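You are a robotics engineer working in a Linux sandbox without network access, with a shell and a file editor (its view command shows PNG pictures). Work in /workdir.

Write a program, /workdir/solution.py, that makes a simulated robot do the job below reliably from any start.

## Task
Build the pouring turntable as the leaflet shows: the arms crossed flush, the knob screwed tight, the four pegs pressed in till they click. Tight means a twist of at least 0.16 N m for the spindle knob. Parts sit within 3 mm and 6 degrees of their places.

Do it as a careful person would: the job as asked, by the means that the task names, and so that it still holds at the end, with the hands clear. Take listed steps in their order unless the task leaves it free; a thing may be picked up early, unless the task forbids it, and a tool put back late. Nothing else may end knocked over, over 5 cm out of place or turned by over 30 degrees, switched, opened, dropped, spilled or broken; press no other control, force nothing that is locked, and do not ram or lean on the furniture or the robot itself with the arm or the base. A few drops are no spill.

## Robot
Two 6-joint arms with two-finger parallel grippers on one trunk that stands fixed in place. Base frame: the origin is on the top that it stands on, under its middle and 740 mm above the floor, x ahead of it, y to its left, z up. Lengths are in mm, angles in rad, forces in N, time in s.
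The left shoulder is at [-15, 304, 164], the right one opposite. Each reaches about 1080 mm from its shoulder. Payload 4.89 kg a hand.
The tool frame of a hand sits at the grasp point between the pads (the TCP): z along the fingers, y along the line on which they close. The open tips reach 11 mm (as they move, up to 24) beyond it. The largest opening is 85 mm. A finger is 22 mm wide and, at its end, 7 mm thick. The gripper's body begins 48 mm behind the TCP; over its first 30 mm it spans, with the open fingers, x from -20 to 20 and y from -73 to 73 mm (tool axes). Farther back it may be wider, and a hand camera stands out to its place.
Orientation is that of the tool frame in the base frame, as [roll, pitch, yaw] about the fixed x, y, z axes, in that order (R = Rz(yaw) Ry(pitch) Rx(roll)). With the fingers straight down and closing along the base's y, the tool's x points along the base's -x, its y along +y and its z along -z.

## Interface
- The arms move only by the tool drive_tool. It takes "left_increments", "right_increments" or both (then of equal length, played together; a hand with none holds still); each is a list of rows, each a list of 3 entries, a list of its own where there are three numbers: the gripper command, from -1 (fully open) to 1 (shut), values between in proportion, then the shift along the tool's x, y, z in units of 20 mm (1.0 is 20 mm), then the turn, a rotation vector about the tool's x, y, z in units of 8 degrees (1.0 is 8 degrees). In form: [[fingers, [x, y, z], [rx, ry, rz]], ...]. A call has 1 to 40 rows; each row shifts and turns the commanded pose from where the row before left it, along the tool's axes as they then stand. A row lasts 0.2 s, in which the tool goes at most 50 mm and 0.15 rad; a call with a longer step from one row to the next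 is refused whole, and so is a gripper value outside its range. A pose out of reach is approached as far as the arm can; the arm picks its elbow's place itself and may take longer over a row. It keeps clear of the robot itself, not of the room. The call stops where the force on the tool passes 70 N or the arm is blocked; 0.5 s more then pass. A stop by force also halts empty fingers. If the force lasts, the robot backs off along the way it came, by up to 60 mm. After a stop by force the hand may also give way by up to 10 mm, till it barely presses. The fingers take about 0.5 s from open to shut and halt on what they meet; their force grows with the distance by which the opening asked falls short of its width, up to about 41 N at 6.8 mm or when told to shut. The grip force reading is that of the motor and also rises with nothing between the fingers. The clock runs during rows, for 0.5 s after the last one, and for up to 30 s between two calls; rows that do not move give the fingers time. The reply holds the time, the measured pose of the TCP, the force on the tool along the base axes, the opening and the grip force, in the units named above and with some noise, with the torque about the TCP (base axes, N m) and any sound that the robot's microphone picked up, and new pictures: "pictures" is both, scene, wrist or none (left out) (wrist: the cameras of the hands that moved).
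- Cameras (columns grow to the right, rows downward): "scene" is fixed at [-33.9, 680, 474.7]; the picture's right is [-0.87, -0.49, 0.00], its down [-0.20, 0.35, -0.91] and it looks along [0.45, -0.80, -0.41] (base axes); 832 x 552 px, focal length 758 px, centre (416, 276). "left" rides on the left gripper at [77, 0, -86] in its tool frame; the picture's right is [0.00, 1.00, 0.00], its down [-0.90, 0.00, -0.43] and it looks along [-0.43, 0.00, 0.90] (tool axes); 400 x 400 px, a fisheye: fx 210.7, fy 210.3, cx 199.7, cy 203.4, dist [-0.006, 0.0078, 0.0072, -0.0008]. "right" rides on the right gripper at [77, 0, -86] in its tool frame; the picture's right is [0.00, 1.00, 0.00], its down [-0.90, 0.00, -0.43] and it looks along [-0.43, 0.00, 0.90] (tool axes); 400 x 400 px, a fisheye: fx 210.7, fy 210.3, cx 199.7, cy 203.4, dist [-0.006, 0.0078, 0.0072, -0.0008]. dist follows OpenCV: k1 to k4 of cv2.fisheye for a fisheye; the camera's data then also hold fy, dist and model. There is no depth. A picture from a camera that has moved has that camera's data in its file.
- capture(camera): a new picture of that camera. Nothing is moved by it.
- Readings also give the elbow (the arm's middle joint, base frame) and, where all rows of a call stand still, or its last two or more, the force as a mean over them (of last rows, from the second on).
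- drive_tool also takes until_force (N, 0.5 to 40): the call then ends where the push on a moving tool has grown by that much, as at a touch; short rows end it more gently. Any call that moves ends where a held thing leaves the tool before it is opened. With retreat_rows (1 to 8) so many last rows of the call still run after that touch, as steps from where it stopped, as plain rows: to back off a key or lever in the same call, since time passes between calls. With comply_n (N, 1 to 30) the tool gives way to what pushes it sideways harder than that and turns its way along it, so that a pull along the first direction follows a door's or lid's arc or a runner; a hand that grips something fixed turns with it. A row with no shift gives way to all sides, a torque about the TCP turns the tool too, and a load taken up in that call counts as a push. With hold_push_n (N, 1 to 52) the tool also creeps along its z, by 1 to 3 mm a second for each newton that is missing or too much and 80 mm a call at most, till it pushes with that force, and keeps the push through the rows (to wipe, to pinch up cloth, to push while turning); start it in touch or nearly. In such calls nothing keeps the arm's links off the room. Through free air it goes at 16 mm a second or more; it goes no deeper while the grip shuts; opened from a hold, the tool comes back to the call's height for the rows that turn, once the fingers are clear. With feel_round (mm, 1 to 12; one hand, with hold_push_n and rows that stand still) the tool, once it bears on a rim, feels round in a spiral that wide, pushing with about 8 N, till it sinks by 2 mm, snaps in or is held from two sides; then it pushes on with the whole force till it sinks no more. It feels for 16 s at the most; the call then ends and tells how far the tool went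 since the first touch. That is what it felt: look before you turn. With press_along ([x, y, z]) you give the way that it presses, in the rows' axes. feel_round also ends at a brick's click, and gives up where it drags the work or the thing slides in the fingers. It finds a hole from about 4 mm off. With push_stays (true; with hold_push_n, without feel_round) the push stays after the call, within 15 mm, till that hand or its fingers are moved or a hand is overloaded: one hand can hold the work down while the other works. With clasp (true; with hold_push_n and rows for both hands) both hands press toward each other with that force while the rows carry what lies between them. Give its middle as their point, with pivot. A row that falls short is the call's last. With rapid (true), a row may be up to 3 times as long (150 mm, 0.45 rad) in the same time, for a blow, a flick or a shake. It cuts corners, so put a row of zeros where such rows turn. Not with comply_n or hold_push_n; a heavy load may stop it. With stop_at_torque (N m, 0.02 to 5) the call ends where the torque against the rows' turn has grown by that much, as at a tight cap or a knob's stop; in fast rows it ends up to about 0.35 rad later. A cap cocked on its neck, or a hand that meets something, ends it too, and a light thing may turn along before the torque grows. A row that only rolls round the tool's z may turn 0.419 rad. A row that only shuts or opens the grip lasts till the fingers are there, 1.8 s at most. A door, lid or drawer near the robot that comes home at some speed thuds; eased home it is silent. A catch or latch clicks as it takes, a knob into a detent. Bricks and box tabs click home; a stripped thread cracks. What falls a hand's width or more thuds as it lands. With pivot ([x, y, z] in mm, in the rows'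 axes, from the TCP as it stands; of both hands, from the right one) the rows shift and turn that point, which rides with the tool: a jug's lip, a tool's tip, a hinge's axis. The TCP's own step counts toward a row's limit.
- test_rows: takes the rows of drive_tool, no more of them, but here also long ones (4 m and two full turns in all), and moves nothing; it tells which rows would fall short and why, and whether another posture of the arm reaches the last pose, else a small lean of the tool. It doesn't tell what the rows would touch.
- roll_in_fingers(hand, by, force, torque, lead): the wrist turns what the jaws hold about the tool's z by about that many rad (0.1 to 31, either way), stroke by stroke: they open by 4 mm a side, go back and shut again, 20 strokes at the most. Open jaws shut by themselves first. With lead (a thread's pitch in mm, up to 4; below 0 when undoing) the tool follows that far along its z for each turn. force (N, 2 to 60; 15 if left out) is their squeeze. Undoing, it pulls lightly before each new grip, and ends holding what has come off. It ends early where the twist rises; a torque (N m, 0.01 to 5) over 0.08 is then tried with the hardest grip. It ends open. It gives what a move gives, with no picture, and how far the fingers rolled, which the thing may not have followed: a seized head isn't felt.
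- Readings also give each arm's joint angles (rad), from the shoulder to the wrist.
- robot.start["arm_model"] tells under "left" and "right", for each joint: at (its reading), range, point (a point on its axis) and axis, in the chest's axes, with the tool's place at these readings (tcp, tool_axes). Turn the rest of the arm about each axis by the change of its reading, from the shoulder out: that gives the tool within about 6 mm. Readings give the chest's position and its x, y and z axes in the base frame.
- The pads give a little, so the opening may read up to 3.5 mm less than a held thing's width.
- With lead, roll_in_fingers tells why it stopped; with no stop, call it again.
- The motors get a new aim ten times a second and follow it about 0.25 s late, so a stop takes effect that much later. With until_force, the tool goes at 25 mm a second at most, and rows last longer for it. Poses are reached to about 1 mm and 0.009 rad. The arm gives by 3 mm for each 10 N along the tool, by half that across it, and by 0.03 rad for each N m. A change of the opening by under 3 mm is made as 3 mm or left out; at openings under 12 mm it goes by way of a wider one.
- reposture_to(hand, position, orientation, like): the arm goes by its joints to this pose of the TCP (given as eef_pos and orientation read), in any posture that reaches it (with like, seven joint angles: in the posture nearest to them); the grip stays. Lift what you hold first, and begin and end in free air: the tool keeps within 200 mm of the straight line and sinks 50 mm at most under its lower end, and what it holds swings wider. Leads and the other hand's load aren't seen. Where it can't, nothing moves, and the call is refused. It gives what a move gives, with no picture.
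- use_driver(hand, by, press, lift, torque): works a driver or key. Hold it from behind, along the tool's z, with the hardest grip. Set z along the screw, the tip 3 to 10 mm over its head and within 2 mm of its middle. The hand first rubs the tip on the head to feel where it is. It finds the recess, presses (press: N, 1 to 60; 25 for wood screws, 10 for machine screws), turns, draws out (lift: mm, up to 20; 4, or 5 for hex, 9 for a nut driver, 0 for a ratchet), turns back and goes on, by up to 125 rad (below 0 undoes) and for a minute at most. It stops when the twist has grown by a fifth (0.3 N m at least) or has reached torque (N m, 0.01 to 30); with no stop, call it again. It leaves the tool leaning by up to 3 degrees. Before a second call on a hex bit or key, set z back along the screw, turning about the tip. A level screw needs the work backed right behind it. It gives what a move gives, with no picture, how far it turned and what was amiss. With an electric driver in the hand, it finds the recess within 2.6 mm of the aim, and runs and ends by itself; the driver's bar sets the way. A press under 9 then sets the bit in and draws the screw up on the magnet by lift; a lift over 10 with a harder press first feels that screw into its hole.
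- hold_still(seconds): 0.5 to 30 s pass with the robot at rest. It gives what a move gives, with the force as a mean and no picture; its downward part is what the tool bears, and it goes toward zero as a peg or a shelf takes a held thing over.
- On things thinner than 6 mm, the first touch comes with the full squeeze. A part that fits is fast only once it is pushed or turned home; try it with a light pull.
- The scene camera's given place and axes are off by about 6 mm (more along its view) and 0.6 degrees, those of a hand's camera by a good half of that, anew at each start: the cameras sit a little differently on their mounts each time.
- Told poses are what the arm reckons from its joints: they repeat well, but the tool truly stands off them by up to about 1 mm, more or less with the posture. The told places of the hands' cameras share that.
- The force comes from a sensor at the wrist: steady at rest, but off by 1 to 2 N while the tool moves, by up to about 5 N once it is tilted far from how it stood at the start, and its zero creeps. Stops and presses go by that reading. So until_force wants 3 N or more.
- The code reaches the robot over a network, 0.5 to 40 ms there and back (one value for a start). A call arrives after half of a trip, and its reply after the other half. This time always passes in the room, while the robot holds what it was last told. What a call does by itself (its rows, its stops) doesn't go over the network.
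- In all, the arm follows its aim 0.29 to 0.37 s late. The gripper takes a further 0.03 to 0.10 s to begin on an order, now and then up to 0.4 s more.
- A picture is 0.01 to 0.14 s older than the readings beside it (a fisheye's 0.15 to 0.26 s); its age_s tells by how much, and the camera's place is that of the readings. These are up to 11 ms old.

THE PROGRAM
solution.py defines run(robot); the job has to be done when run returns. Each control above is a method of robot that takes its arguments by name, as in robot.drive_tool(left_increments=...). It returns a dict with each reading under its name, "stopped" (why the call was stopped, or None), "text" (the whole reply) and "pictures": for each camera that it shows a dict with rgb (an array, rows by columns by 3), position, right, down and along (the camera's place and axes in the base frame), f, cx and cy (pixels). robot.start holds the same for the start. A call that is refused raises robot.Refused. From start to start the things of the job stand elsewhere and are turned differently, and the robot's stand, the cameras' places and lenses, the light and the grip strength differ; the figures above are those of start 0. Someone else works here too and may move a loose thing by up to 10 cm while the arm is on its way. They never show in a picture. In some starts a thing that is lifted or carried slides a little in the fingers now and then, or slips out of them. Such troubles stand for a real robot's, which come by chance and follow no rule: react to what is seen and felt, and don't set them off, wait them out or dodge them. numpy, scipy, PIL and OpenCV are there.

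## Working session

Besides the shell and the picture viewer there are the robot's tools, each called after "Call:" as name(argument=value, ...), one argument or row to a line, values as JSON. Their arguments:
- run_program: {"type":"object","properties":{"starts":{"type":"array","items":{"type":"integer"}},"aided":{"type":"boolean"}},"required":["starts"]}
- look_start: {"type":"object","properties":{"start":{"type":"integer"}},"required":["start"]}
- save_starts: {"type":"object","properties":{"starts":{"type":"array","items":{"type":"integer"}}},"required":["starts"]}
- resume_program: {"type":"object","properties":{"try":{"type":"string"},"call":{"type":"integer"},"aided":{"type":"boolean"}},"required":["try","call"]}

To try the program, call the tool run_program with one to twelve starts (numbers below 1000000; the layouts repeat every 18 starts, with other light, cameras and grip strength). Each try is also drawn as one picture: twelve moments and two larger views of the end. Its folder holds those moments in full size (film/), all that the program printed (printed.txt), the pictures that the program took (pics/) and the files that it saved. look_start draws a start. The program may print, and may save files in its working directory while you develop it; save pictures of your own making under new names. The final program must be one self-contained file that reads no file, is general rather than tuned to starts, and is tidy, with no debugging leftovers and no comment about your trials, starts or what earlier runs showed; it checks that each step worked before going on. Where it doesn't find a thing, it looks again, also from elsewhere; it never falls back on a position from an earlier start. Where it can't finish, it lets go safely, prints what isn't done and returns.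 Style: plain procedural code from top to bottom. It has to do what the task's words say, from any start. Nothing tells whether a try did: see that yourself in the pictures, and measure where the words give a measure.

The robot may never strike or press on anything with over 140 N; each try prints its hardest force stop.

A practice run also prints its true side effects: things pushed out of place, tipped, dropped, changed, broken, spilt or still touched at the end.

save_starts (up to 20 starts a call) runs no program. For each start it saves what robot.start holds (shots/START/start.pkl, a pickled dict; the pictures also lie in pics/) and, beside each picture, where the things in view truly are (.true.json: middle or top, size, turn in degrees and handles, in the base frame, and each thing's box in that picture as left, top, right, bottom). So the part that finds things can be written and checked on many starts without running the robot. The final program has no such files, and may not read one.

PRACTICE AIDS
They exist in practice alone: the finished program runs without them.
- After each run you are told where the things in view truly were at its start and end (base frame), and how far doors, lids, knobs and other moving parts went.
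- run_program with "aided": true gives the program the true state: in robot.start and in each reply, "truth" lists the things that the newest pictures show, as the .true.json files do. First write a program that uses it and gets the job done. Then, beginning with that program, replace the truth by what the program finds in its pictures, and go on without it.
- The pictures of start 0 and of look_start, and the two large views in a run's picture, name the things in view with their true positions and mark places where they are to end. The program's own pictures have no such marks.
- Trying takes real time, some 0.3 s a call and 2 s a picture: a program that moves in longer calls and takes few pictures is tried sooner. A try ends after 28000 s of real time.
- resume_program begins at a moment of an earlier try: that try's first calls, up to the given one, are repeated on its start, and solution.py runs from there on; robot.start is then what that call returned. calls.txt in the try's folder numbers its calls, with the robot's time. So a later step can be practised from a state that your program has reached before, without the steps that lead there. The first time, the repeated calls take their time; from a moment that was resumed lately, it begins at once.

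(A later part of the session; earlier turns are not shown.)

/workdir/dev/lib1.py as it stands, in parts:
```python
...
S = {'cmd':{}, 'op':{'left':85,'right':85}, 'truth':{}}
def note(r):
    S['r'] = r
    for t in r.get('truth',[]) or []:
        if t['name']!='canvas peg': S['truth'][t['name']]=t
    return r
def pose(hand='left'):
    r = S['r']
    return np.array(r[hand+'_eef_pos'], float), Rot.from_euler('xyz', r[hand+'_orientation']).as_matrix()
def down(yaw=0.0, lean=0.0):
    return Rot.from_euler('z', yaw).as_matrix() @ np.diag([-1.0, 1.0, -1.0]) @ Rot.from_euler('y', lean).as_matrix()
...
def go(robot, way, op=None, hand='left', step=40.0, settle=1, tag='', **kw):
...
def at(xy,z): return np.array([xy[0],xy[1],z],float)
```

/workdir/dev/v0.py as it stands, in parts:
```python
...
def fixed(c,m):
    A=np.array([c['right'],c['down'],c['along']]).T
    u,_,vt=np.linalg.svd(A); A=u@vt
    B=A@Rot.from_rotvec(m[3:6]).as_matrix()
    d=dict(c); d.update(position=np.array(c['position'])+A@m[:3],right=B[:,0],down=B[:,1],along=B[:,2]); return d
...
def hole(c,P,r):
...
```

```bash
cd /workdir; cat runs/011_start6/log.txt | cut -c1-330
```

```text
 to [330.   0. 150.] [329.9, -0.2, 149.9] [3.14, 0.001, -2.644] F [-0.2, -0.4, 0.1] gap 36.4 t 2.9 
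x+.2 [329.9, -0.2, 150.0] [3.14, 0.001, -2.644] [0.73, 0.098, 0.0, 1.993, 2.089, 1.573, 1.227]
x+.2 [329.9, -0.2, 150.0] [3.14, 0.001, -2.644] [0.73, 0.098, 0.0, 1.993, 2.089, 1.573, 1.227]
x+.2 [329.9, -0.2, 150.0] [3.14, 0.001, -2.644] [0.73, 0.098, 0.0, 1.993, 2.089, 1.573, 1.227]
x+.2 [329.9, -0.2, 150.0] [3.14, 0.001, -2.644] [0.73, 0.098, 0.0, 1.993, 2.089, 1.573, 1.227]
x+.2 [329.9, -0.2, 150.0] [3.14, 0.001, -2.644] [0.73, 0.098, 0.0, 1.993, 2.089, 1.573, 1.227]
x+.2 [329.0, -0.8, 149.8] [3.14, 0.001, -2.644] [0.731, 0.098, 0.0, 1.995, 2.091, 1.573, 1.229]
x+.2 [329.0, -0.8, 149.8] [3.14, 0.001, -2.644] [0.731, 0.098, 0.0, 1.995, 2.091, 1.573, 1.229]
x+.2 [329.0, -0.8, 149.8] [3.14, 0.001, -2.644] [0.731, 0.098, 0.0, 1.995, 2.091, 1.573, 1.229]
x+.2 [329.0, -0.8, 149.8] [3.14, 0.001, -2.644] [0.731, 0.098, 0.0, 1.995, 2.091, 1.573, 1.229]
x+.2 [329.0, -0.8, 149.8] [3.14, 0.001, -2.644] [0.731, 0.098, 0.0, 1.995, 2.091, 1.573, 1.229]
x+.2 [327.6, -1.2, 149.8] [3.14, 0.001, -2.644] [0.733, 0.098, 0.0, 1.995, 2.091, 1.573, 1.23]
x+.2 [327.6, -1.1, 149.8] [3.14, 0.001, -2.644] [0.733, 0.098, 0.0, 1.995, 2.091, 1.573, 1.23]
x+.2 [327.6, -1.1, 149.8] [3.14, 0.001, -2.644] [0.733, 0.098, 0.0, 1.995, 2.091, 1.573, 1.23]
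x+.2 [327.6, -1.1, 149.8] [3.14, 0.001, -2.644] [0.733, 0.098, 0.0, 1.995, 2.091, 1.573, 1.23]
x-.2 [327.6, -1.2, 149.8] [3.14, 0.001, -2.644] [0.733, 0.098, 0.0, 1.995, 2.091, 1.573, 1.23]
x-.2 [327.6, -1.1, 149.8] [3.14, 0.001, -2.644] [0.733, 0.098, 0.0, 1.995, 2.091, 1.573, 1.23]
x-.2 [327.6, -1.1, 149.8] [3.14, 0.001, -2.644] [0.733, 0.098, 0.0, 1.995, 2.091, 1.573, 1.23]
x-.2 [327.6, -1.1, 149.8] [3.14, 0.001, -2.644] [0.733, 0.098, 0.0, 1.995, 2.091, 1.573, 1.23]
x-.2 [327.6, -1.1, 149.8] [3.14, 0.001, -2.644] [0.733, 0.098, 0.0, 1.995, 2.091, 1.573, 1.23]
x-.2 [327.6, -1.1, 149.8] [3.14, 0.001, -2.644] [0.733, 0.098, 0.0, 1.995, 2.091, 1.573, 1.23]
x-.2 [328.7, -0.8, 149.5] [3.14, 0.001, -2.644] [0.731, 0.098, 0.0, 1.995, 2.091, 1.573, 1.229]
x-.2 [328.7, -0.8, 149.6] [3.14, 0.001, -2.644] [0.731, 0.098, 0.0, 1.995, 2.091, 1.573, 1.229]
x-.2 [328.7, -0.8, 149.6] [3.14, 0.001, -2.644] [0.731, 0.098, 0.0, 1.995, 2.091, 1.573, 1.229]
x-.2 [328.7, -0.8, 149.6] [3.14, 0.001, -2.644] [0.731, 0.098, 0.0, 1.995, 2.091, 1.573, 1.229]
z+.3 [328.7, -0.8, 149.6] [3.14, 0.001, -2.644] [0.731, 0.098, 0.0, 1.995, 2.091, 1.573, 1.229]
z+.3 [328.7, -0.8, 149.6] [3.14, 0.001, -2.644] [0.731, 0.098, 0.0, 1.995, 2.091, 1.573, 1.229]
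z+.3 [328.7, -0.7, 148.6] [3.14, 0.001, -2.644] [0.731, 0.099, 0.0, 1.997, 2.094, 1.573, 1.229]
z+.3 [328.7, -0.7, 148.6] [3.14, 0.001, -2.644] [0.731, 0.099, 0.0, 1.997, 2.094, 1.573, 1.229]
z+.3 [328.7, -0.7, 148.6] [3.14, 0.001, -2.644] [0.731, 0.099, 0.0, 1.997, 2.094, 1.573, 1.229]
z+.3 [329.2, 0.3, 147.6] [3.14, 0.001, -2.644] [0.73, 0.099, 0.0, 1.998, 2.096, 1.573, 1.227]
z+.3 [329.1, 0.3, 147.6] [3.14, 0.001, -2.644] [0.73, 0.099, 0.0, 1.998, 2.096, 1.573, 1.227]
z+.3 [329.1, 0.3, 147.6] [3.14, 0.001, -2.644] [0.73, 0.099, 0.0, 1.998, 2.096, 1.573, 1.227]
z+.3 [329.1, 0.2, 146.4] [3.14, 0.001, -2.644] [0.73, 0.099, 0.0, 2.0, 2.1, 1.573, 1.227]
z+.3 [329.1, 0.2, 146.5] [3.14, 0.001, -2.644] [0.73, 0.099, 0.0, 2.0, 2.1, 1.573, 1.227]
z+3,x.2 [328.8, -0.5, 143.6] [3.14, 0.001, -2.644] [0.731, 0.105, 0.0, 2.004, 2.108, 1.573, 1.229]
z+3,x.2 [328.8, -0.4, 140.5] [3.14, 0.001, -2.644] [0.731, 0.11, 0.0, 2.009, 2.117, 1.573, 1.229]
z+3,x.2 [328.9, -0.5, 137.6] [3.14, 0.001, -2.644] [0.731, 0.113, 0.0, 2.012, 2.124, 1.573, 1.229]
z+3,x.2 [328.8, -0.4, 134.2] [3.14, 0.001, -2.644] [0.731, 0.119, 0.0, 2.018, 2.133, 1.573, 1.229]
z+3,x.2 [328.6, -0.6, 131.3] [3.14, 0.001, -2.644] [0.731, 0.122, 0.0, 2.021, 2.142, 1.573, 1.229]
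z+3,x.2 [328.5, -1.5, 128.6] [3.14, 0.001, -2.644] [0.733, 0.127, 0.0, 2.023, 2.149, 1.573, 1.23]
z+3,x.2 [327.4, -0.9, 125.6] [3.14, 0.001, -2.644] [0.735, 0.131, 0.0, 2.03, 2.159, 1.573, 1.232]
z+3,x.2 [327.5, -1.3, 122.3] [3.14, 0.001, -2.644] [0.735, 0.134, 0.0, 2.033, 2.168, 1.573, 1.232]
z-2.5,y.2 [327.3, -1.5, 125.5] [3.14, 0.001, -2.644] [0.735, 0.129, 0.0, 2.03, 2.159, 1.573, 1.232]
z-2.5,y.2 [327.7, -0.3, 127.7] [3.14, 0.001, -2.644] [0.733, 0.126, 0.0, 2.028, 2.154, 1.573, 1.23]
z-2.5,y.2 [327.6, -0.3, 130.5] [3.14, 0.001, -2.644] [0.733, 0.122, 0.0, 2.025, 2.145, 1.573, 1.23]
z-2.5,y.2 [327.5, -0.2, 132.4] [3.14, 0.001, -2.644] [0.733, 0.119, 0.0, 2.021, 2.14, 1.573, 1.23]
z-2.5,y.2 [327.7, -0.4, 135.4] [3.14, 0.001, -2.644] [0.733, 0.115, 0.0, 2.018, 2.131, 1.573, 1.23]
z-2.5,y.2 [327.6, -0.3, 137.6] [3.14, 0.001, -2.644] [0.733, 0.112, 0.0, 2.014, 2.126, 1.573, 1.23]
z-2.5,y.2 [326.9, 0.0, 140.2] [3.14, 0.001, -2.644] [0.733, 0.106, 0.0, 2.012, 2.117, 1.573, 1.23]
z-2.5,y.2 [326.8, -0.1, 142.2] [3.14, 0.001, -2.644] [0.733, 0.103, 0.0, 2.009, 2.112, 1.573, 1.23]
ry.002 [326.9, -0.1, 142.2] [3.14, 0.001, -2.644] [0.733, 0.103, 0.0, 2.009, 2.112, 1.573, 1.23]
ry.002 [326.9, -0.1, 142.2] [3.14, 0.001, -2.644] [0.733, 0.103, 0.0, 2.009, 2.112, 1.573, 1.23]
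ry.002 [326.9, -0.1, 142.2] [-3.138, -0.005, -2.644] [0.73, 0.101, 0.0, 2.012, 2.117, 1.564, 1.225]
ry.002 [326.9, -0.1, 142.1] [-3.138, -0.005, -2.644] [0.73, 0.101, 0.0, 2.012, 2.117, 1.564, 1.225]
ry.002 [326.9, -0.1, 142.1] [-3.138, -0.005, -2.644] [0.73, 0.101, 0.0, 2.012, 2.117, 1.564, 1.225]
ry.002 [327.0, -0.1, 142.1] [3.14, -0.011, -2.644] [0.728, 0.105, 0.0, 2.007, 2.105, 1.56, 1.223]
ry.002 [327.0, -0.1, 142.1] [3.14, -0.011, -2.644] [0.728, 0.105, 0.0, 2.007, 2.105, 1.56, 1.223]
ry.002 [327.0, -0.1, 142.1] [3.14, -0.011, -2.644] [0.728, 0.105, 0.0, 2.007, 2.105, 1.56, 1.223]
ry.002 [327.1, 0.0, 142.1] [-3.138, -0.018, -2.644] [0.723, 0.101, 0.0, 2.012, 2.11, 1.553, 1.22]
ry.002 [327.0, 0.0, 142.1] [-3.138, -0.018, -2.644] [0.723, 0.101, 0.0, 2.012, 2.11, 1.553, 1.22]
rz.05,ry-.002 [327.0, 0.0, 142.0] [-3.138, -0.017, -2.69] [0.723, 0.101, 0.0, 2.011, 2.11, 1.553, 1.175]
rz.05,ry-.002 [327.0, 0.0, 142.1] [-3.138, -0.017, -2.644] [0.723, 0.101, 0.0, 2.011, 2.11, 1.553, 1.22]
rz.05,ry-.002 [327.0, -0.1, 142.8] [3.14, -0.012, -2.695] [0.726, 0.103, 0.0, 2.007, 2.103, 1.559, 1.173]
rz.05,ry-.002 [327.0, -0.0, 142.8] [3.14, -0.014, -2.644] [0.726, 0.103, 0.0, 2.007, 2.105, 1.559, 1.223]
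rz.05,ry-.002 [327.0, -0.1, 142.8] [3.14, -0.014, -2.691] [0.726, 0.103, 0.0, 2.007, 2.105, 1.559, 1.176]
rz.05,ry-.002 [327.1, -0.0, 142.6] [3.141, -0.012, -2.644] [0.726, 0.103, 0.0, 2.009, 2.107, 1.559, 1.223]
 to [ 373. -188.   85.] [373.8, -187.9, 84.9] [3.137, -0.002, 1.796] F [0.6, -0.9, 0.8] gap 36.4 t 78.1 
 to [ 373. -188.   47.] [372.8, -187.8, 47.0] [3.14, 0.005, 1.787] F [-0.3, -0.7, 0.6] gap 36.4 t 79.6 
shut to [ 372.8 -187.8   47. ] [372.8, -187.8, 47.0] [3.14, 0.005, 1.787] F [-0.1, -0.7, 0.6] gap 17.9 t 81.3 
 to [ 372.8 -187.8   67. ] [372.8, -187.7, 67.5] [3.14, 0.005, 1.787] F [0.6, -0.5, -0.5] gap 17.9 t 83.0 
 to [ 372.8 -187.8   94. ] [372.6, -187.5, 93.9] [3.14, 0.005, 1.787] F [-0.2, -0.7, 0.3] gap 17.9 t 84.6 
  hole [ 372.99 -187.73    4.32] 1.38 0.08 in tool [7.00e-02 2.10e-01 7.59e+01]
 to [ 372.8 -187.8   80. ] [372.9, -187.5, 79.5] [3.14, 0.005, 1.787] F [0.3, -0.1, 0.7] gap 17.9 t 86.1 
  hole [ 373.02 -187.82    4.34] 1.38 0.07 in tool [-3.00e-02 -5.00e-02  6.15e+01]
 to [388.9 208.9 110. ] [388.3, 208.1, 111.1] [3.136, -0.003, -3.107] F [0.0, -0.3, -0.1] gap 17.9 t 90.0 
 to [388.9 208.9  82. ] [389.6, 209.0, 82.0] [-3.135, 0.002, -3.107] F [0.9, -0.6, 0.3] gap 17.9 t 91.3 
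  hole [389.25 207.96   4.15] 0.98 0.07 in tool [ 0.51 -0.62 62.  ]
  aim [389.22 208.01  20.  ]
 to [389.2 208.   70. ] [389.1, 208.1, 69.7] [-3.135, 0.002, -3.107] F [0.1, -0.8, 0.4] gap 17.9 t 92.8 
 to [389.2 208.   62. ] [389.3, 208.0, 62.1] [-3.135, 0.002, -3.107] F [0.2, -0.5, 0.9] gap 17.9 t 94.1 
down to [389.2 208.   50. ] [389.6, 207.9, 60.1] [-3.135, 0.002, -3.107] F [0.9, -0.6, 0.8] gap 17.9 t 95.3 ["stopped in row 4 (left hand): the force on the tool changed by as much as was asked; the commanded pose now lies on the row's line, as far along as the tool got"]
    [('teal arm', [277.0, 205.0, 12.0], -178.0, 0, [4.0, 20.0]), ('canvas peg', [390.0, 208.0, 37.0], -177.0, 1, [20.0, 54.0])]
feel to [389.6 207.9  60.1] [389.4, 208.8, 53.7] [3.132, 0.0, -3.106] F [0.4, 0.0, 0.9] gap 17.9 t 99.3 ['the left tool went since the first touch: [-0.1, 0.7, -5.8]', 'stopped in row 3 (left hand): it sank and bears again, or is held from two sides; the commanded pose is now the measured one']
    [('teal arm', [277.0, 204.0, 12.0], -178.0, 0, [4.0, 20.0]), ('canvas peg', [389.0, 209.0, 31.0], -177.0, 1, [14.0, 48.0])]
press to [389.4 208.8  52.5] [389.4, 208.7, 53.7] [3.132, 0.0, -3.106] F [-0.8, 0.1, 3.3] gap 17.9 t 100.6 
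press to [389.4 208.7  52.5] [389.5, 208.7, 53.7] [3.132, 0.0, -3.106] F [-1.5, 0.3, 6.4] gap 17.9 t 101.9 
press to [389.5 208.7  52.5] [389.6, 208.7, 53.6] [3.132, -0.002, -3.106] F [-2.0, 0.6, 9.2] gap 17.9 t 103.2 
    [('teal arm', [277.0, 204.0, 12.0], -178.0, 0, [4.0, 20.0]), ('canvas peg', [390.0, 209.0, 31.0], -177.0, 1, [14.0, 48.0])]
press to [389.6 208.7  52.4] [389.8, 208.6, 53.2] [3.132, -0.002, -3.106] F [-2.5, 0.7, 11.1] gap 17.9 t 104.4 
press to [389.8 208.6  52. ] [389.9, 208.5, 52.6] [3.132, -0.002, -3.106] F [-3.1, 0.8, 13.6] gap 17.9 t 105.7 
press to [389.9 208.5  51.4] [389.9, 208.4, 49.1] [3.132, -0.002, -3.106] F [-1.4, -0.1, 8.2] gap 17.9 t 107.0 ['heard: snap']
    [('teal arm', [278.0, 204.0, 12.0], -178.0, 0, [4.0, 20.0]), ('canvas peg', [390.0, 209.0, 26.0], -177.0, 1, [9.0, 43.0])]
press to [389.9 208.4  47.9] [390.0, 208.4, 49.0] [3.134, 0.0, -3.106] F [-2.5, 0.2, 12.4] gap 17.9 t 108.3 
press to [390.  208.4  47.8] [390.1, 208.4, 48.9] [3.134, 0.0, -3.106] F [-3.2, 0.5, 15.0] gap 17.9 t 109.5 
press to [390.1 208.4  47.7] [390.1, 208.4, 48.8] [3.135, 0.003, -3.107] F [-1.4, -0.1, 17.2] gap 17.9 t 110.8 
    [('teal arm', [278.0, 204.0, 12.0], -178.0, 0, [4.0, 20.0]), ('canvas peg', [390.0, 209.0, 26.0], -177.0, 1, [9.0, 43.0])]
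press to [390.1 208.4  47.6] [390.1, 208.4, 48.8] [3.135, 0.003, -3.107] F [-2.0, 0.0, 20.2] gap 17.9 t 112.1 
press to [390.1 208.4  47.6] [390.2, 208.4, 48.8] [3.135, 0.003, -3.107] F [-2.7, -0.1, 22.8] gap 17.9 t 113.4 
press to [390.2 208.4  47.6] [390.4, 208.3, 48.7] [3.135, 0.003, -3.107] F [-3.5, 0.5, 25.6] gap 17.9 t 114.7 
    [('teal arm', [278.0, 204.0, 12.0], -178.0, 0, [4.0, 20.0]), ('canvas peg', [390.0, 209.0, 26.0], -177.0, 1, [9.0, 43.0])]
press to [390.4 208.3  47.5] [390.7, 208.4, 48.6] [3.135, 0.003, -3.107] F [-4.2, 0.3, 28.5] gap 17.9 t 116.0 
press to [390.7 208.4  47.4] [390.7, 208.3, 47.6] [3.135, 0.005, -3.107] F [-4.3, 0.4, 31.6] gap 17.9 t 117.2 
press to [390.7 208.3  46.4] [391.1, 208.5, 46.6] [3.135, 0.003, -3.107] F [-4.4, 0.5, 32.0] gap 17.9 t 118.5 
    [('teal arm', [279.0, 204.0, 12.0], -178.0, 0, [4.0, 20.0]), ('canvas peg', [391.0, 208.0, 26.0], -177.0, 1, [9.0, 43.0])]
press to [391.1 208.5  45.4] [391.1, 208.5, 46.3] [3.136, 0.007, -3.107] F [-1.7, -0.5, 32.7] gap 17.9 t 119.8 
press to [391.1 208.5  45.1] [391.3, 208.3, 44.6] [3.136, 0.007, -3.107] F [-0.8, -0.8, 31.0] gap 17.9 t 121.1 
press to [391.3 208.3  43.4] [391.4, 208.3, 44.5] [3.136, 0.007, -3.107] F [-1.9, -1.0, 33.4] gap 17.9 t 122.3 
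    [('teal arm', [279.0, 204.0, 12.0], -178.0, 0, [4.0, 20.0]), ('canvas peg', [391.0, 208.0, 26.0], -177.0, 1, [9.0, 43.0])]
press to [391.4 208.3  43.3] [391.5, 208.4, 44.2] [3.138, 0.007, -3.107] F [-2.3, -0.2, 36.0] gap 17.9 t 123.6 
press to [391.5 208.4  43. ] [391.6, 208.3, 44.2] [3.138, 0.005, -3.106] F [-3.3, 0.3, 39.0] gap 17.9 t 124.9 
    [('teal arm', [279.0, 204.0, 12.0], -178.0, 0, [4.0, 20.0]), ('canvas peg', [391.0, 208.0, 26.0], -177.0, 1, [9.0, 43.0])]
open to [391.6 208.3  44.2] [391.5, 208.4, 44.5] [3.138, 0.007, -3.106] F [0.4, -0.6, 0.4] gap 36.4 t 127.2 
 to [391.5 208.4 120. ] [390.3, 208.9, 104.8] [3.136, 0.0, -3.107] F [0.4, -0.2, -0.1] gap 36.4 t 128.5 
    [('teal arm', [279.0, 204.0, 12.0], -178.0, 0, [4.0, 20.0]), ('canvas peg', [391.0, 208.0, 26.0], -177.0, 0, [9.0, 43.0])]
 to [ 384. -237.   85.] [384.0, -237.5, 84.1] [-3.141, -0.004, 1.794] F [0.3, -0.7, 0.6] gap 36.4 t 132.8 
 to [ 384. -237.   47.] [384.4, -236.9, 47.2] [-3.141, -0.004, 1.794] F [0.6, -0.1, 0.3] gap 36.4 t 134.3 
shut to [ 384.4 -236.9   47.2] [384.4, -236.9, 47.2] [-3.141, -0.003, 1.786] F [0.0, -0.5, 0.5] gap 17.9 t 136.0 
 to [ 384.4 -236.9   67.2] [384.5, -236.9, 66.6] [-3.141, -0.003, 1.786] F [-0.1, -0.7, 0.0] gap 17.9 t 137.6 
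 to [ 384.4 -236.9   94.2] [384.6, -236.6, 94.4] [-3.141, -0.003, 1.786] F [0.2, -0.8, -0.3] gap 17.9 t 139.3 
  hole [ 384.35 -236.42    4.3 ] 1.2 0.11 in tool [-1.00e-02 -1.60e-01  7.64e+01]
 to [ 384.4 -236.9   80.2] [384.5, -236.7, 80.6] [-3.141, -0.003, 1.786] F [0.5, 0.0, 0.4] gap 17.9 t 140.8 
  hole [ 384.22 -236.52    4.34] 1.46 0.09 in tool [ 5.00e-02 -1.90e-01  6.26e+01]
 to [165.1 201.1 110. ] [163.0, 200.4, 107.2] [-3.14, 0.0, -3.103] F [0.4, -0.3, 0.0] gap 17.9 t 145.3 
 to [165.1 201.1  82. ] [164.7, 200.7, 82.4] [-3.14, 0.0, -3.105] F [0.0, 0.3, 0.4] gap 17.9 t 146.6 
  hole [167.13 199.03   4.13] 1.17 0.09 in tool [-2.36 -1.66 62.4 ]
  aim [167.17 199.22  20.  ]
 to [167.2 199.2  70. ] [168.1, 199.3, 70.0] [-3.14, 0.0, -3.103] F [-0.1, 0.0, 0.2] gap 17.9 t 148.1 
 to [167.2 199.2  62. ] [166.7, 199.9, 62.1] [-3.14, 0.0, -3.105] F [0.6, -0.2, 0.8] gap 17.9 t 149.3 
down to [167.2 199.2  50. ] [167.0, 199.4, 58.1] [-3.14, 0.0, -3.105] F [0.7, -0.6, 0.6] gap 17.9 t 150.7 ["stopped in row 4 (left hand): the force on the tool changed by as much as was asked; the commanded pose now lies on the row's line, as far along as the tool got"]
    [('teal arm', [279.0, 204.0, 12.0], -178.0, 0, [4.0, 20.0]), ('canvas peg', [390.0, 209.0, 26.0], -177.0, 0, [9.0, 43.0]), ('canvas peg', [167.0, 199.0, 35.0], -177.0, 0, [18.0, 52.0])]
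feel to [167.  199.4  58.1] [166.3, 199.9, 52.9] [-3.131, 0.009, -3.093] F [2.7, -5.3, 7.1] gap 17.9 t 168.2 ['the left tool went since the first touch: [-0.9, 0.6, -3.4]']
    [('teal arm', [278.0, 203.0, 12.0], -178.0, 0, [4.0, 20.0]), ('canvas peg', [390.0, 206.0, 26.0], -178.0, 0, [9.0, 43.0]), ('canvas peg', [166.0, 200.0, 30.0], -177.0, 1, [13.0, 47.0])]
press to [166.3 199.9  51.7] [166.4, 200.0, 52.8] [-3.133, 0.007, -3.107] F [1.6, -2.5, 10.6] gap 17.9 t 169.5 
press to [166.4 200.   51.6] [166.4, 200.0, 52.4] [-3.133, 0.007, -3.109] F [0.2, -2.4, 13.5] gap 17.9 t 170.8 
press to [166.4 200.   51.2] [166.3, 200.2, 48.9] [-3.131, 0.007, -3.109] F [2.9, -4.1, 7.2] gap 17.9 t 172.1 ['heard: snap']
    [('teal arm', [278.0, 203.0, 12.0], -178.0, 0, [4.0, 20.0]), ('canvas peg', [390.0, 206.0, 26.0], -178.0, 0, [9.0, 43.0]), ('canvas peg', [166.0, 200.0, 26.0], -178.0, 1, [9.0, 43.0])]
press to [166.3 200.2  47.7] [166.2, 200.3, 48.6] [-3.133, 0.007, -3.109] F [2.1, -3.2, 11.0] gap 17.9 t 173.4 
press to [166.2 200.3  47.4] [166.2, 200.4, 48.6] [-3.132, 0.005, -3.108] F [1.4, -2.7, 14.3] gap 17.9 t 174.6 
press to [166.2 200.4  47.4] [166.2, 200.4, 48.5] [-3.134, 0.005, -3.108] F [0.5, -2.2, 17.5] gap 17.9 t 175.9 
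    [('teal arm', [278.0, 203.0, 12.0], -178.0, 0, [4.0, 20.0]), ('canvas peg', [390.0, 207.0, 26.0], -178.0, 0, [9.0, 43.0]), ('canvas peg', [166.0, 200.0, 26.0], -178.0, 1, [9.0, 43.0])]
press to [166.2 200.4  47.3] [166.3, 200.5, 48.5] [-3.134, 0.005, -3.108] F [-0.2, -1.6, 21.1] gap 17.9 t 177.2 
press to [166.3 200.5  47.3] [166.3, 200.5, 48.4] [-3.134, 0.005, -3.108] F [-0.9, -0.7, 24.2] gap 17.9 t 178.5 
press to [166.3 200.5  47.2] [166.4, 200.5, 48.4] [-3.134, 0.005, -3.108] F [-1.6, -0.1, 27.3] gap 17.9 t 179.7 
    [('teal arm', [278.0, 203.0, 12.0], -178.0, 0, [4.0, 20.0]), ('canvas peg', [390.0, 207.0, 26.0], -178.0, 0, [9.0, 43.0]), ('canvas peg', [166.0, 200.0, 26.0], -178.0, 0, [9.0, 43.0])]
press to [166.4 200.5  47.2] [166.5, 200.3, 47.7] [-3.135, 0.007, -3.109] F [-2.5, 0.6, 31.7] gap 17.9 t 181.0 
press to [166.5 200.3  46.5] [166.5, 200.2, 47.7] [-3.135, 0.007, -3.109] F [-2.4, 0.5, 31.6] gap 17.9 t 182.3 
press to [166.5 200.2  46.5] [166.6, 200.2, 47.7] [-3.135, 0.007, -3.109] F [-2.0, 0.1, 31.0] gap 17.9 t 183.6 
    [('teal arm', [278.0, 203.0, 12.0], -178.0, 0, [4.0, 20.0]), ('canvas peg', [390.0, 207.0, 26.0], -178.0, 0, [9.0, 43.0]), ('canvas peg', [166.0, 200.0, 26.0], -177.0, 0, [9.0, 43.0])]
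press to [166.6 200.2  46.5] [166.7, 200.2, 47.7] [-3.135, 0.007, -3.109] F [-2.0, 0.2, 31.2] gap 17.9 t 184.9 
press to [166.7 200.2  46.5] [166.8, 200.2, 47.7] [-3.135, 0.007, -3.109] F [-1.9, 0.6, 31.3] gap 17.9 t 186.2 
press to [166.8 200.2  46.5] [166.8, 200.2, 47.7] [-3.135, 0.007, -3.109] F [-1.5, 0.3, 30.8] gap 17.9 t 187.4 
    [('teal arm', [278.0, 203.0, 12.0], -178.0, 0, [4.0, 20.0]), ('canvas peg', [390.0, 207.0, 26.0], -178.0, 0, [9.0, 43.0]), ('canvas peg', [167.0, 200.0, 26.0], -177.0, 0, [9.0, 43.0])]
press to [166.8 200.2  46.5] [166.9, 200.1, 47.7] [-3.135, 0.007, -3.109] F [-1.7, 0.0, 31.0] gap 17.9 t 188.7 
press to [166.9 200.1  46.5] [166.9, 200.1, 47.6] [-3.135, 0.009, -3.109] F [-1.2, 0.1, 30.9] gap 17.9 t 190.0 
press to [166.9 200.1  46.4] [166.9, 200.1, 47.6] [-3.135, 0.009, -3.109] F [-1.3, 0.1, 30.8] gap 17.9 t 191.3 
    [('teal arm', [279.0, 203.0, 12.0], -178.0, 0, [4.0, 20.0]), ('canvas peg', [391.0, 207.0, 26.0], -178.0, 0, [9.0, 43.0]), ('canvas peg', [167.0, 200.0, 26.0], -177.0, 0, [9.0, 43.0])]
press to [166.9 200.1  46.4] [167.0, 200.1, 47.6] [-3.135, 0.009, -3.109] F [-1.1, -0.1, 30.8] gap 17.9 t 192.6 
press to [167.  200.1  46.4] [167.0, 200.1, 47.6] [-3.135, 0.009, -3.109] F [-1.1, 0.2, 30.8] gap 17.9 t 193.8 
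    [('teal arm', [279.0, 203.0, 12.0], -178.0, 0, [4.0, 20.0]), ('canvas peg', [391.0, 207.0, 26.0], -178.0, 0, [9.0, 43.0]), ('canvas peg', [167.0, 200.0, 26.0], -177.0, 0, [9.0, 43.0])]
open to [167.  200.1  47.6] [167.0, 200.1, 47.9] [-3.135, 0.009, -3.109] F [0.3, -0.5, 0.2] gap 36.4 t 195.8 
 to [167.  200.1 120. ] [164.5, 201.2, 108.9] [-3.136, 0.0, -3.109] F [0.6, -0.2, 0.5] gap 36.4 t 197.0 
    [('teal arm', [279.0, 203.0, 12.0], -178.0, 0, [4.0, 20.0]), ('canvas peg', [391.0, 207.0, 26.0], -178.0, 0, [9.0, 43.0]), ('canvas peg', [167.0, 200.0, 26.0], -177.0, 0, [9.0, 43.0])]
```

```bash
cd /workdir; cat > dev/e9.py <<'E'
M=np.array([1.45,-1.4,1.8,*np.radians([-0.62,0.34,-0.17])])
LOG=open('log.txt','w')
def log(*a): print(*a,file=LOG,flush=True)
def show(tag,r,hand='left'):
    extra=[l[:120] for l in r['text'].split('\n') if not l.startswith(('left_','right_','chest','clock','left joints','right joints'))]
    if tag[0]!=' ': log(tag, r[hand+'_eef_pos'], r[hand+'_orientation'], 'F', r[hand+'_force'], 'T', r[hand+'_torque'], 't', r['clock'], extra or '')
def rel(robot,way,**kw):
    S['cmd']['left']=None
    return go(robot,way,**kw)
def tr(robot):
    r=robot.capture(camera='left'); log('   ',[(t['name'][:4],t['centre'],t['yaw'],t['tilt'],t['foot_top_z']) for t in r['truth'] if t['name'] in ('spindle foot','teal arm') or (t['name']=='canvas peg' and t['centre'][2]>40)])
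def see(P,r=4.0):
    x,s,e=hole(fixed(S['r']['pictures']['left'],M),np.array(P,float),r)
    p,R=pose(); h=np.array([x[0],x[1],P[2]]); t=R.T@(h-p)
    log('  hole',np.round(x,2),s,e); return h,t
def run(robot):
    note(robot.start); S['op']['left']=50
    pegs=[(373,-188),(384,-237),(395,-285),(407,-334)]
    f=np.array([284.5,12.5,0])
    trials={0:[('A',-10,0,0),('A',-10,0.8,0),('A',-10,-0.8,0),('A',-10,0,1),('A',14,0,0),('A',14,0.8,0.5),('A',14,-0.8,-1),('B',0,0,0),('B',0,0.7,0.7),('A',-10,0,-0.5)],1:[('B',0,0,-0.7),('A',-10,0,0)]}
    ang0=0
    for k,(c,ang) in enumerate(zip(pegs[:2],[-90,0])):
        R=down(-np.pi/2+0.22)
        go(robot,[(at(pose()[0],170),None),(at(c,170),R),(at(c,85),R)],op=36)
        rel(robot,[(at(c,47),R)],step=15)
        rel(robot,[],op=0,settle=4,tag='shut')
        p0,R0=pose()
        rel(robot,[(p0+[0,0,20],None)],step=5)
        rel(robot,[(p0+[0,0,36],None)],step=10,settle=2,pictures='wrist')
        h,_=see(at(p0,18)); tip=R0.T@(at(h,7)-p0); log('tip',tip); tip[1]=0
        a=np.radians(ang)+ang0
        h=at(f+112*np.array([np.cos(a),np.sin(a),0]),78)
        R2=down(a)
        rel(robot,[(at(c,170),R),(at(h,170),R2),(at(h,150),R2)])
        for n,(kind,lam,er,et) in enumerate(trials[k]):
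            log('--- trial',kind,lam,er,et)
            rel(robot,[(at(h,140),R2)],settle=2,pictures='wrist')
            h,t=see(h); a=np.arctan2(h[1]-f[1],h[0]-f[0]); ang0=a-np.radians(ang)
            u=np.array([np.cos(a),np.sin(a),0]); v=np.array([-u[1],u[0],0])
            def P(r,z,lean):
                Q=Rot.from_rotvec(v*np.radians(lean)).as_matrix()@down(a)
                return (h+u*(r+er)+v*et+[0,0,z]-Q@tip,Q)
            if kind=='A':
                sg=1 if lam<0 else -1
                rel(robot,[P(0.5+1.5*sg,6,lam)],step=8)
                rel(robot,[P(0.5+1.5*sg,-5,lam)],step=3,tag='dip')
                go(robot,[P(0.7-0.8*sg,-6.5,lam)],step=1.2,tag='slide')
                go(robot,[P(0.7-0.8*sg*(1-s*0.5),-6.5-2.5*s,lam+(3-lam)*s) for s in (0.2,0.4,0.6,0.8,1)],tag='upright')
                r=go(robot,[P(0.7,-18,3)],step=2,until_force=4,settle=0,tag='down')
            else:
                rel(robot,[P(0.5,6,0)],step=8)
                rel(robot,[P(0.5,-5,0)],step=3,tag='dip')
                rel(robot,[],settle=3,hold_push_n=7,feel_round=2,tag='feel')
            p,Q=pose(); w=p+Q@tip-h; log('  RESULT tip r,t,z',np.round([w@u,w@v,w[2]],1))
            tr(robot)
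            if n<len(trials[k])-1: rel(robot,[(p+[0,0,22],None)],step=5)
        for i in range(10):
            p,Q=pose(); z=(p+Q@tip-h)[2]
            r=rel(robot,[(p-[0,0,2],None)],settle=2,tag='press')
            if r['left_force'][2]>28 or 'snap' in r['text']: break
        tr(robot)
        rel(robot,[(pose()[0]+[0,0,10],None)],step=3,tag='ease')
        rel(robot,[],op=36,settle=3,tag='open',pictures='wrist')
        rel(robot,[(at(pose()[0],170),None)],pictures='wrist')
        tr(robot)
E
cat dev/lib1.py dev/v0.py dev/e9.py > solution.py
```

```text
(no output)
```

Call:
resume_program(
  try="007_start6",
  call=69,
  aided=true,
)

```text
start 6: the program ran to its end; ended at 539 s after 128 calls; force stops 0; side effects: none; picture: runs/012_start6/film.png
truly, at the start (base frame, mm): spindle foot middle [284.0, 13.0, 49.0], turned -23.0 degrees; ball bearing middle [231.0, -241.0, 10.0], turned 103.0 degrees; hub disc middle [259.0, -337.0, 12.0], turned 103.0 degrees; nylon collar middle [304.0, -224.0, 9.0], turned 103.0 degrees; black arm middle [274.0, 274.0, 12.0], turned -178.0 degrees; teal arm middle [277.0, 205.0, 12.0], turned -178.0 degrees; spindle knob middle [336.0, -319.0, 17.0], turned 103.0 degrees; canvas peg middle [373.0, -188.0, 24.0], turned 103.0 degrees; canvas peg middle [384.0, -237.0, 24.0], turned 103.0 degrees; canvas peg middle [395.0, -285.0, 24.0], turned 103.0 degrees; canvas peg middle [407.0, -334.0, 24.0], turned 103.0 degrees; turntable leaflet middle [586.0, 46.0, 133.0], turned -90.0 degrees; turntable parts tray middle [317.0, -278.0, 9.0], turned -77.0 degrees; turntable arms tray middle [275.0, 239.0, 6.0], turned -88.0 degrees
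truly, at the end (base frame, mm): spindle foot middle [284.0, 14.0, 49.0], turned -23.0 degrees; hub disc middle [283.0, 14.0, 54.0], turned 102.0 degrees; black arm middle [284.0, 13.0, 70.0], turned -176.0 degrees; teal arm middle [284.0, 13.0, 70.0], turned 94.0 degrees; spindle knob middle [284.0, 14.0, 101.0], turned 155.0 degrees; canvas peg middle [425.0, -129.0, 9.0], turned 48.0 degrees; canvas peg middle [395.0, 21.0, 84.0], turned -176.0 degrees; canvas peg middle [395.0, -285.0, 24.0], turned 103.0 degrees; canvas peg middle [406.0, -334.0, 24.0], turned 103.0 degrees; turntable leaflet middle [586.0, 46.0, 133.0], turned -90.0 degrees; turntable arms tray middle [275.0, 240.0, 6.0], turned -88.0 degrees; turntable parts tray middle [317.0, -278.0, 9.0], turned -77.0 degrees
```

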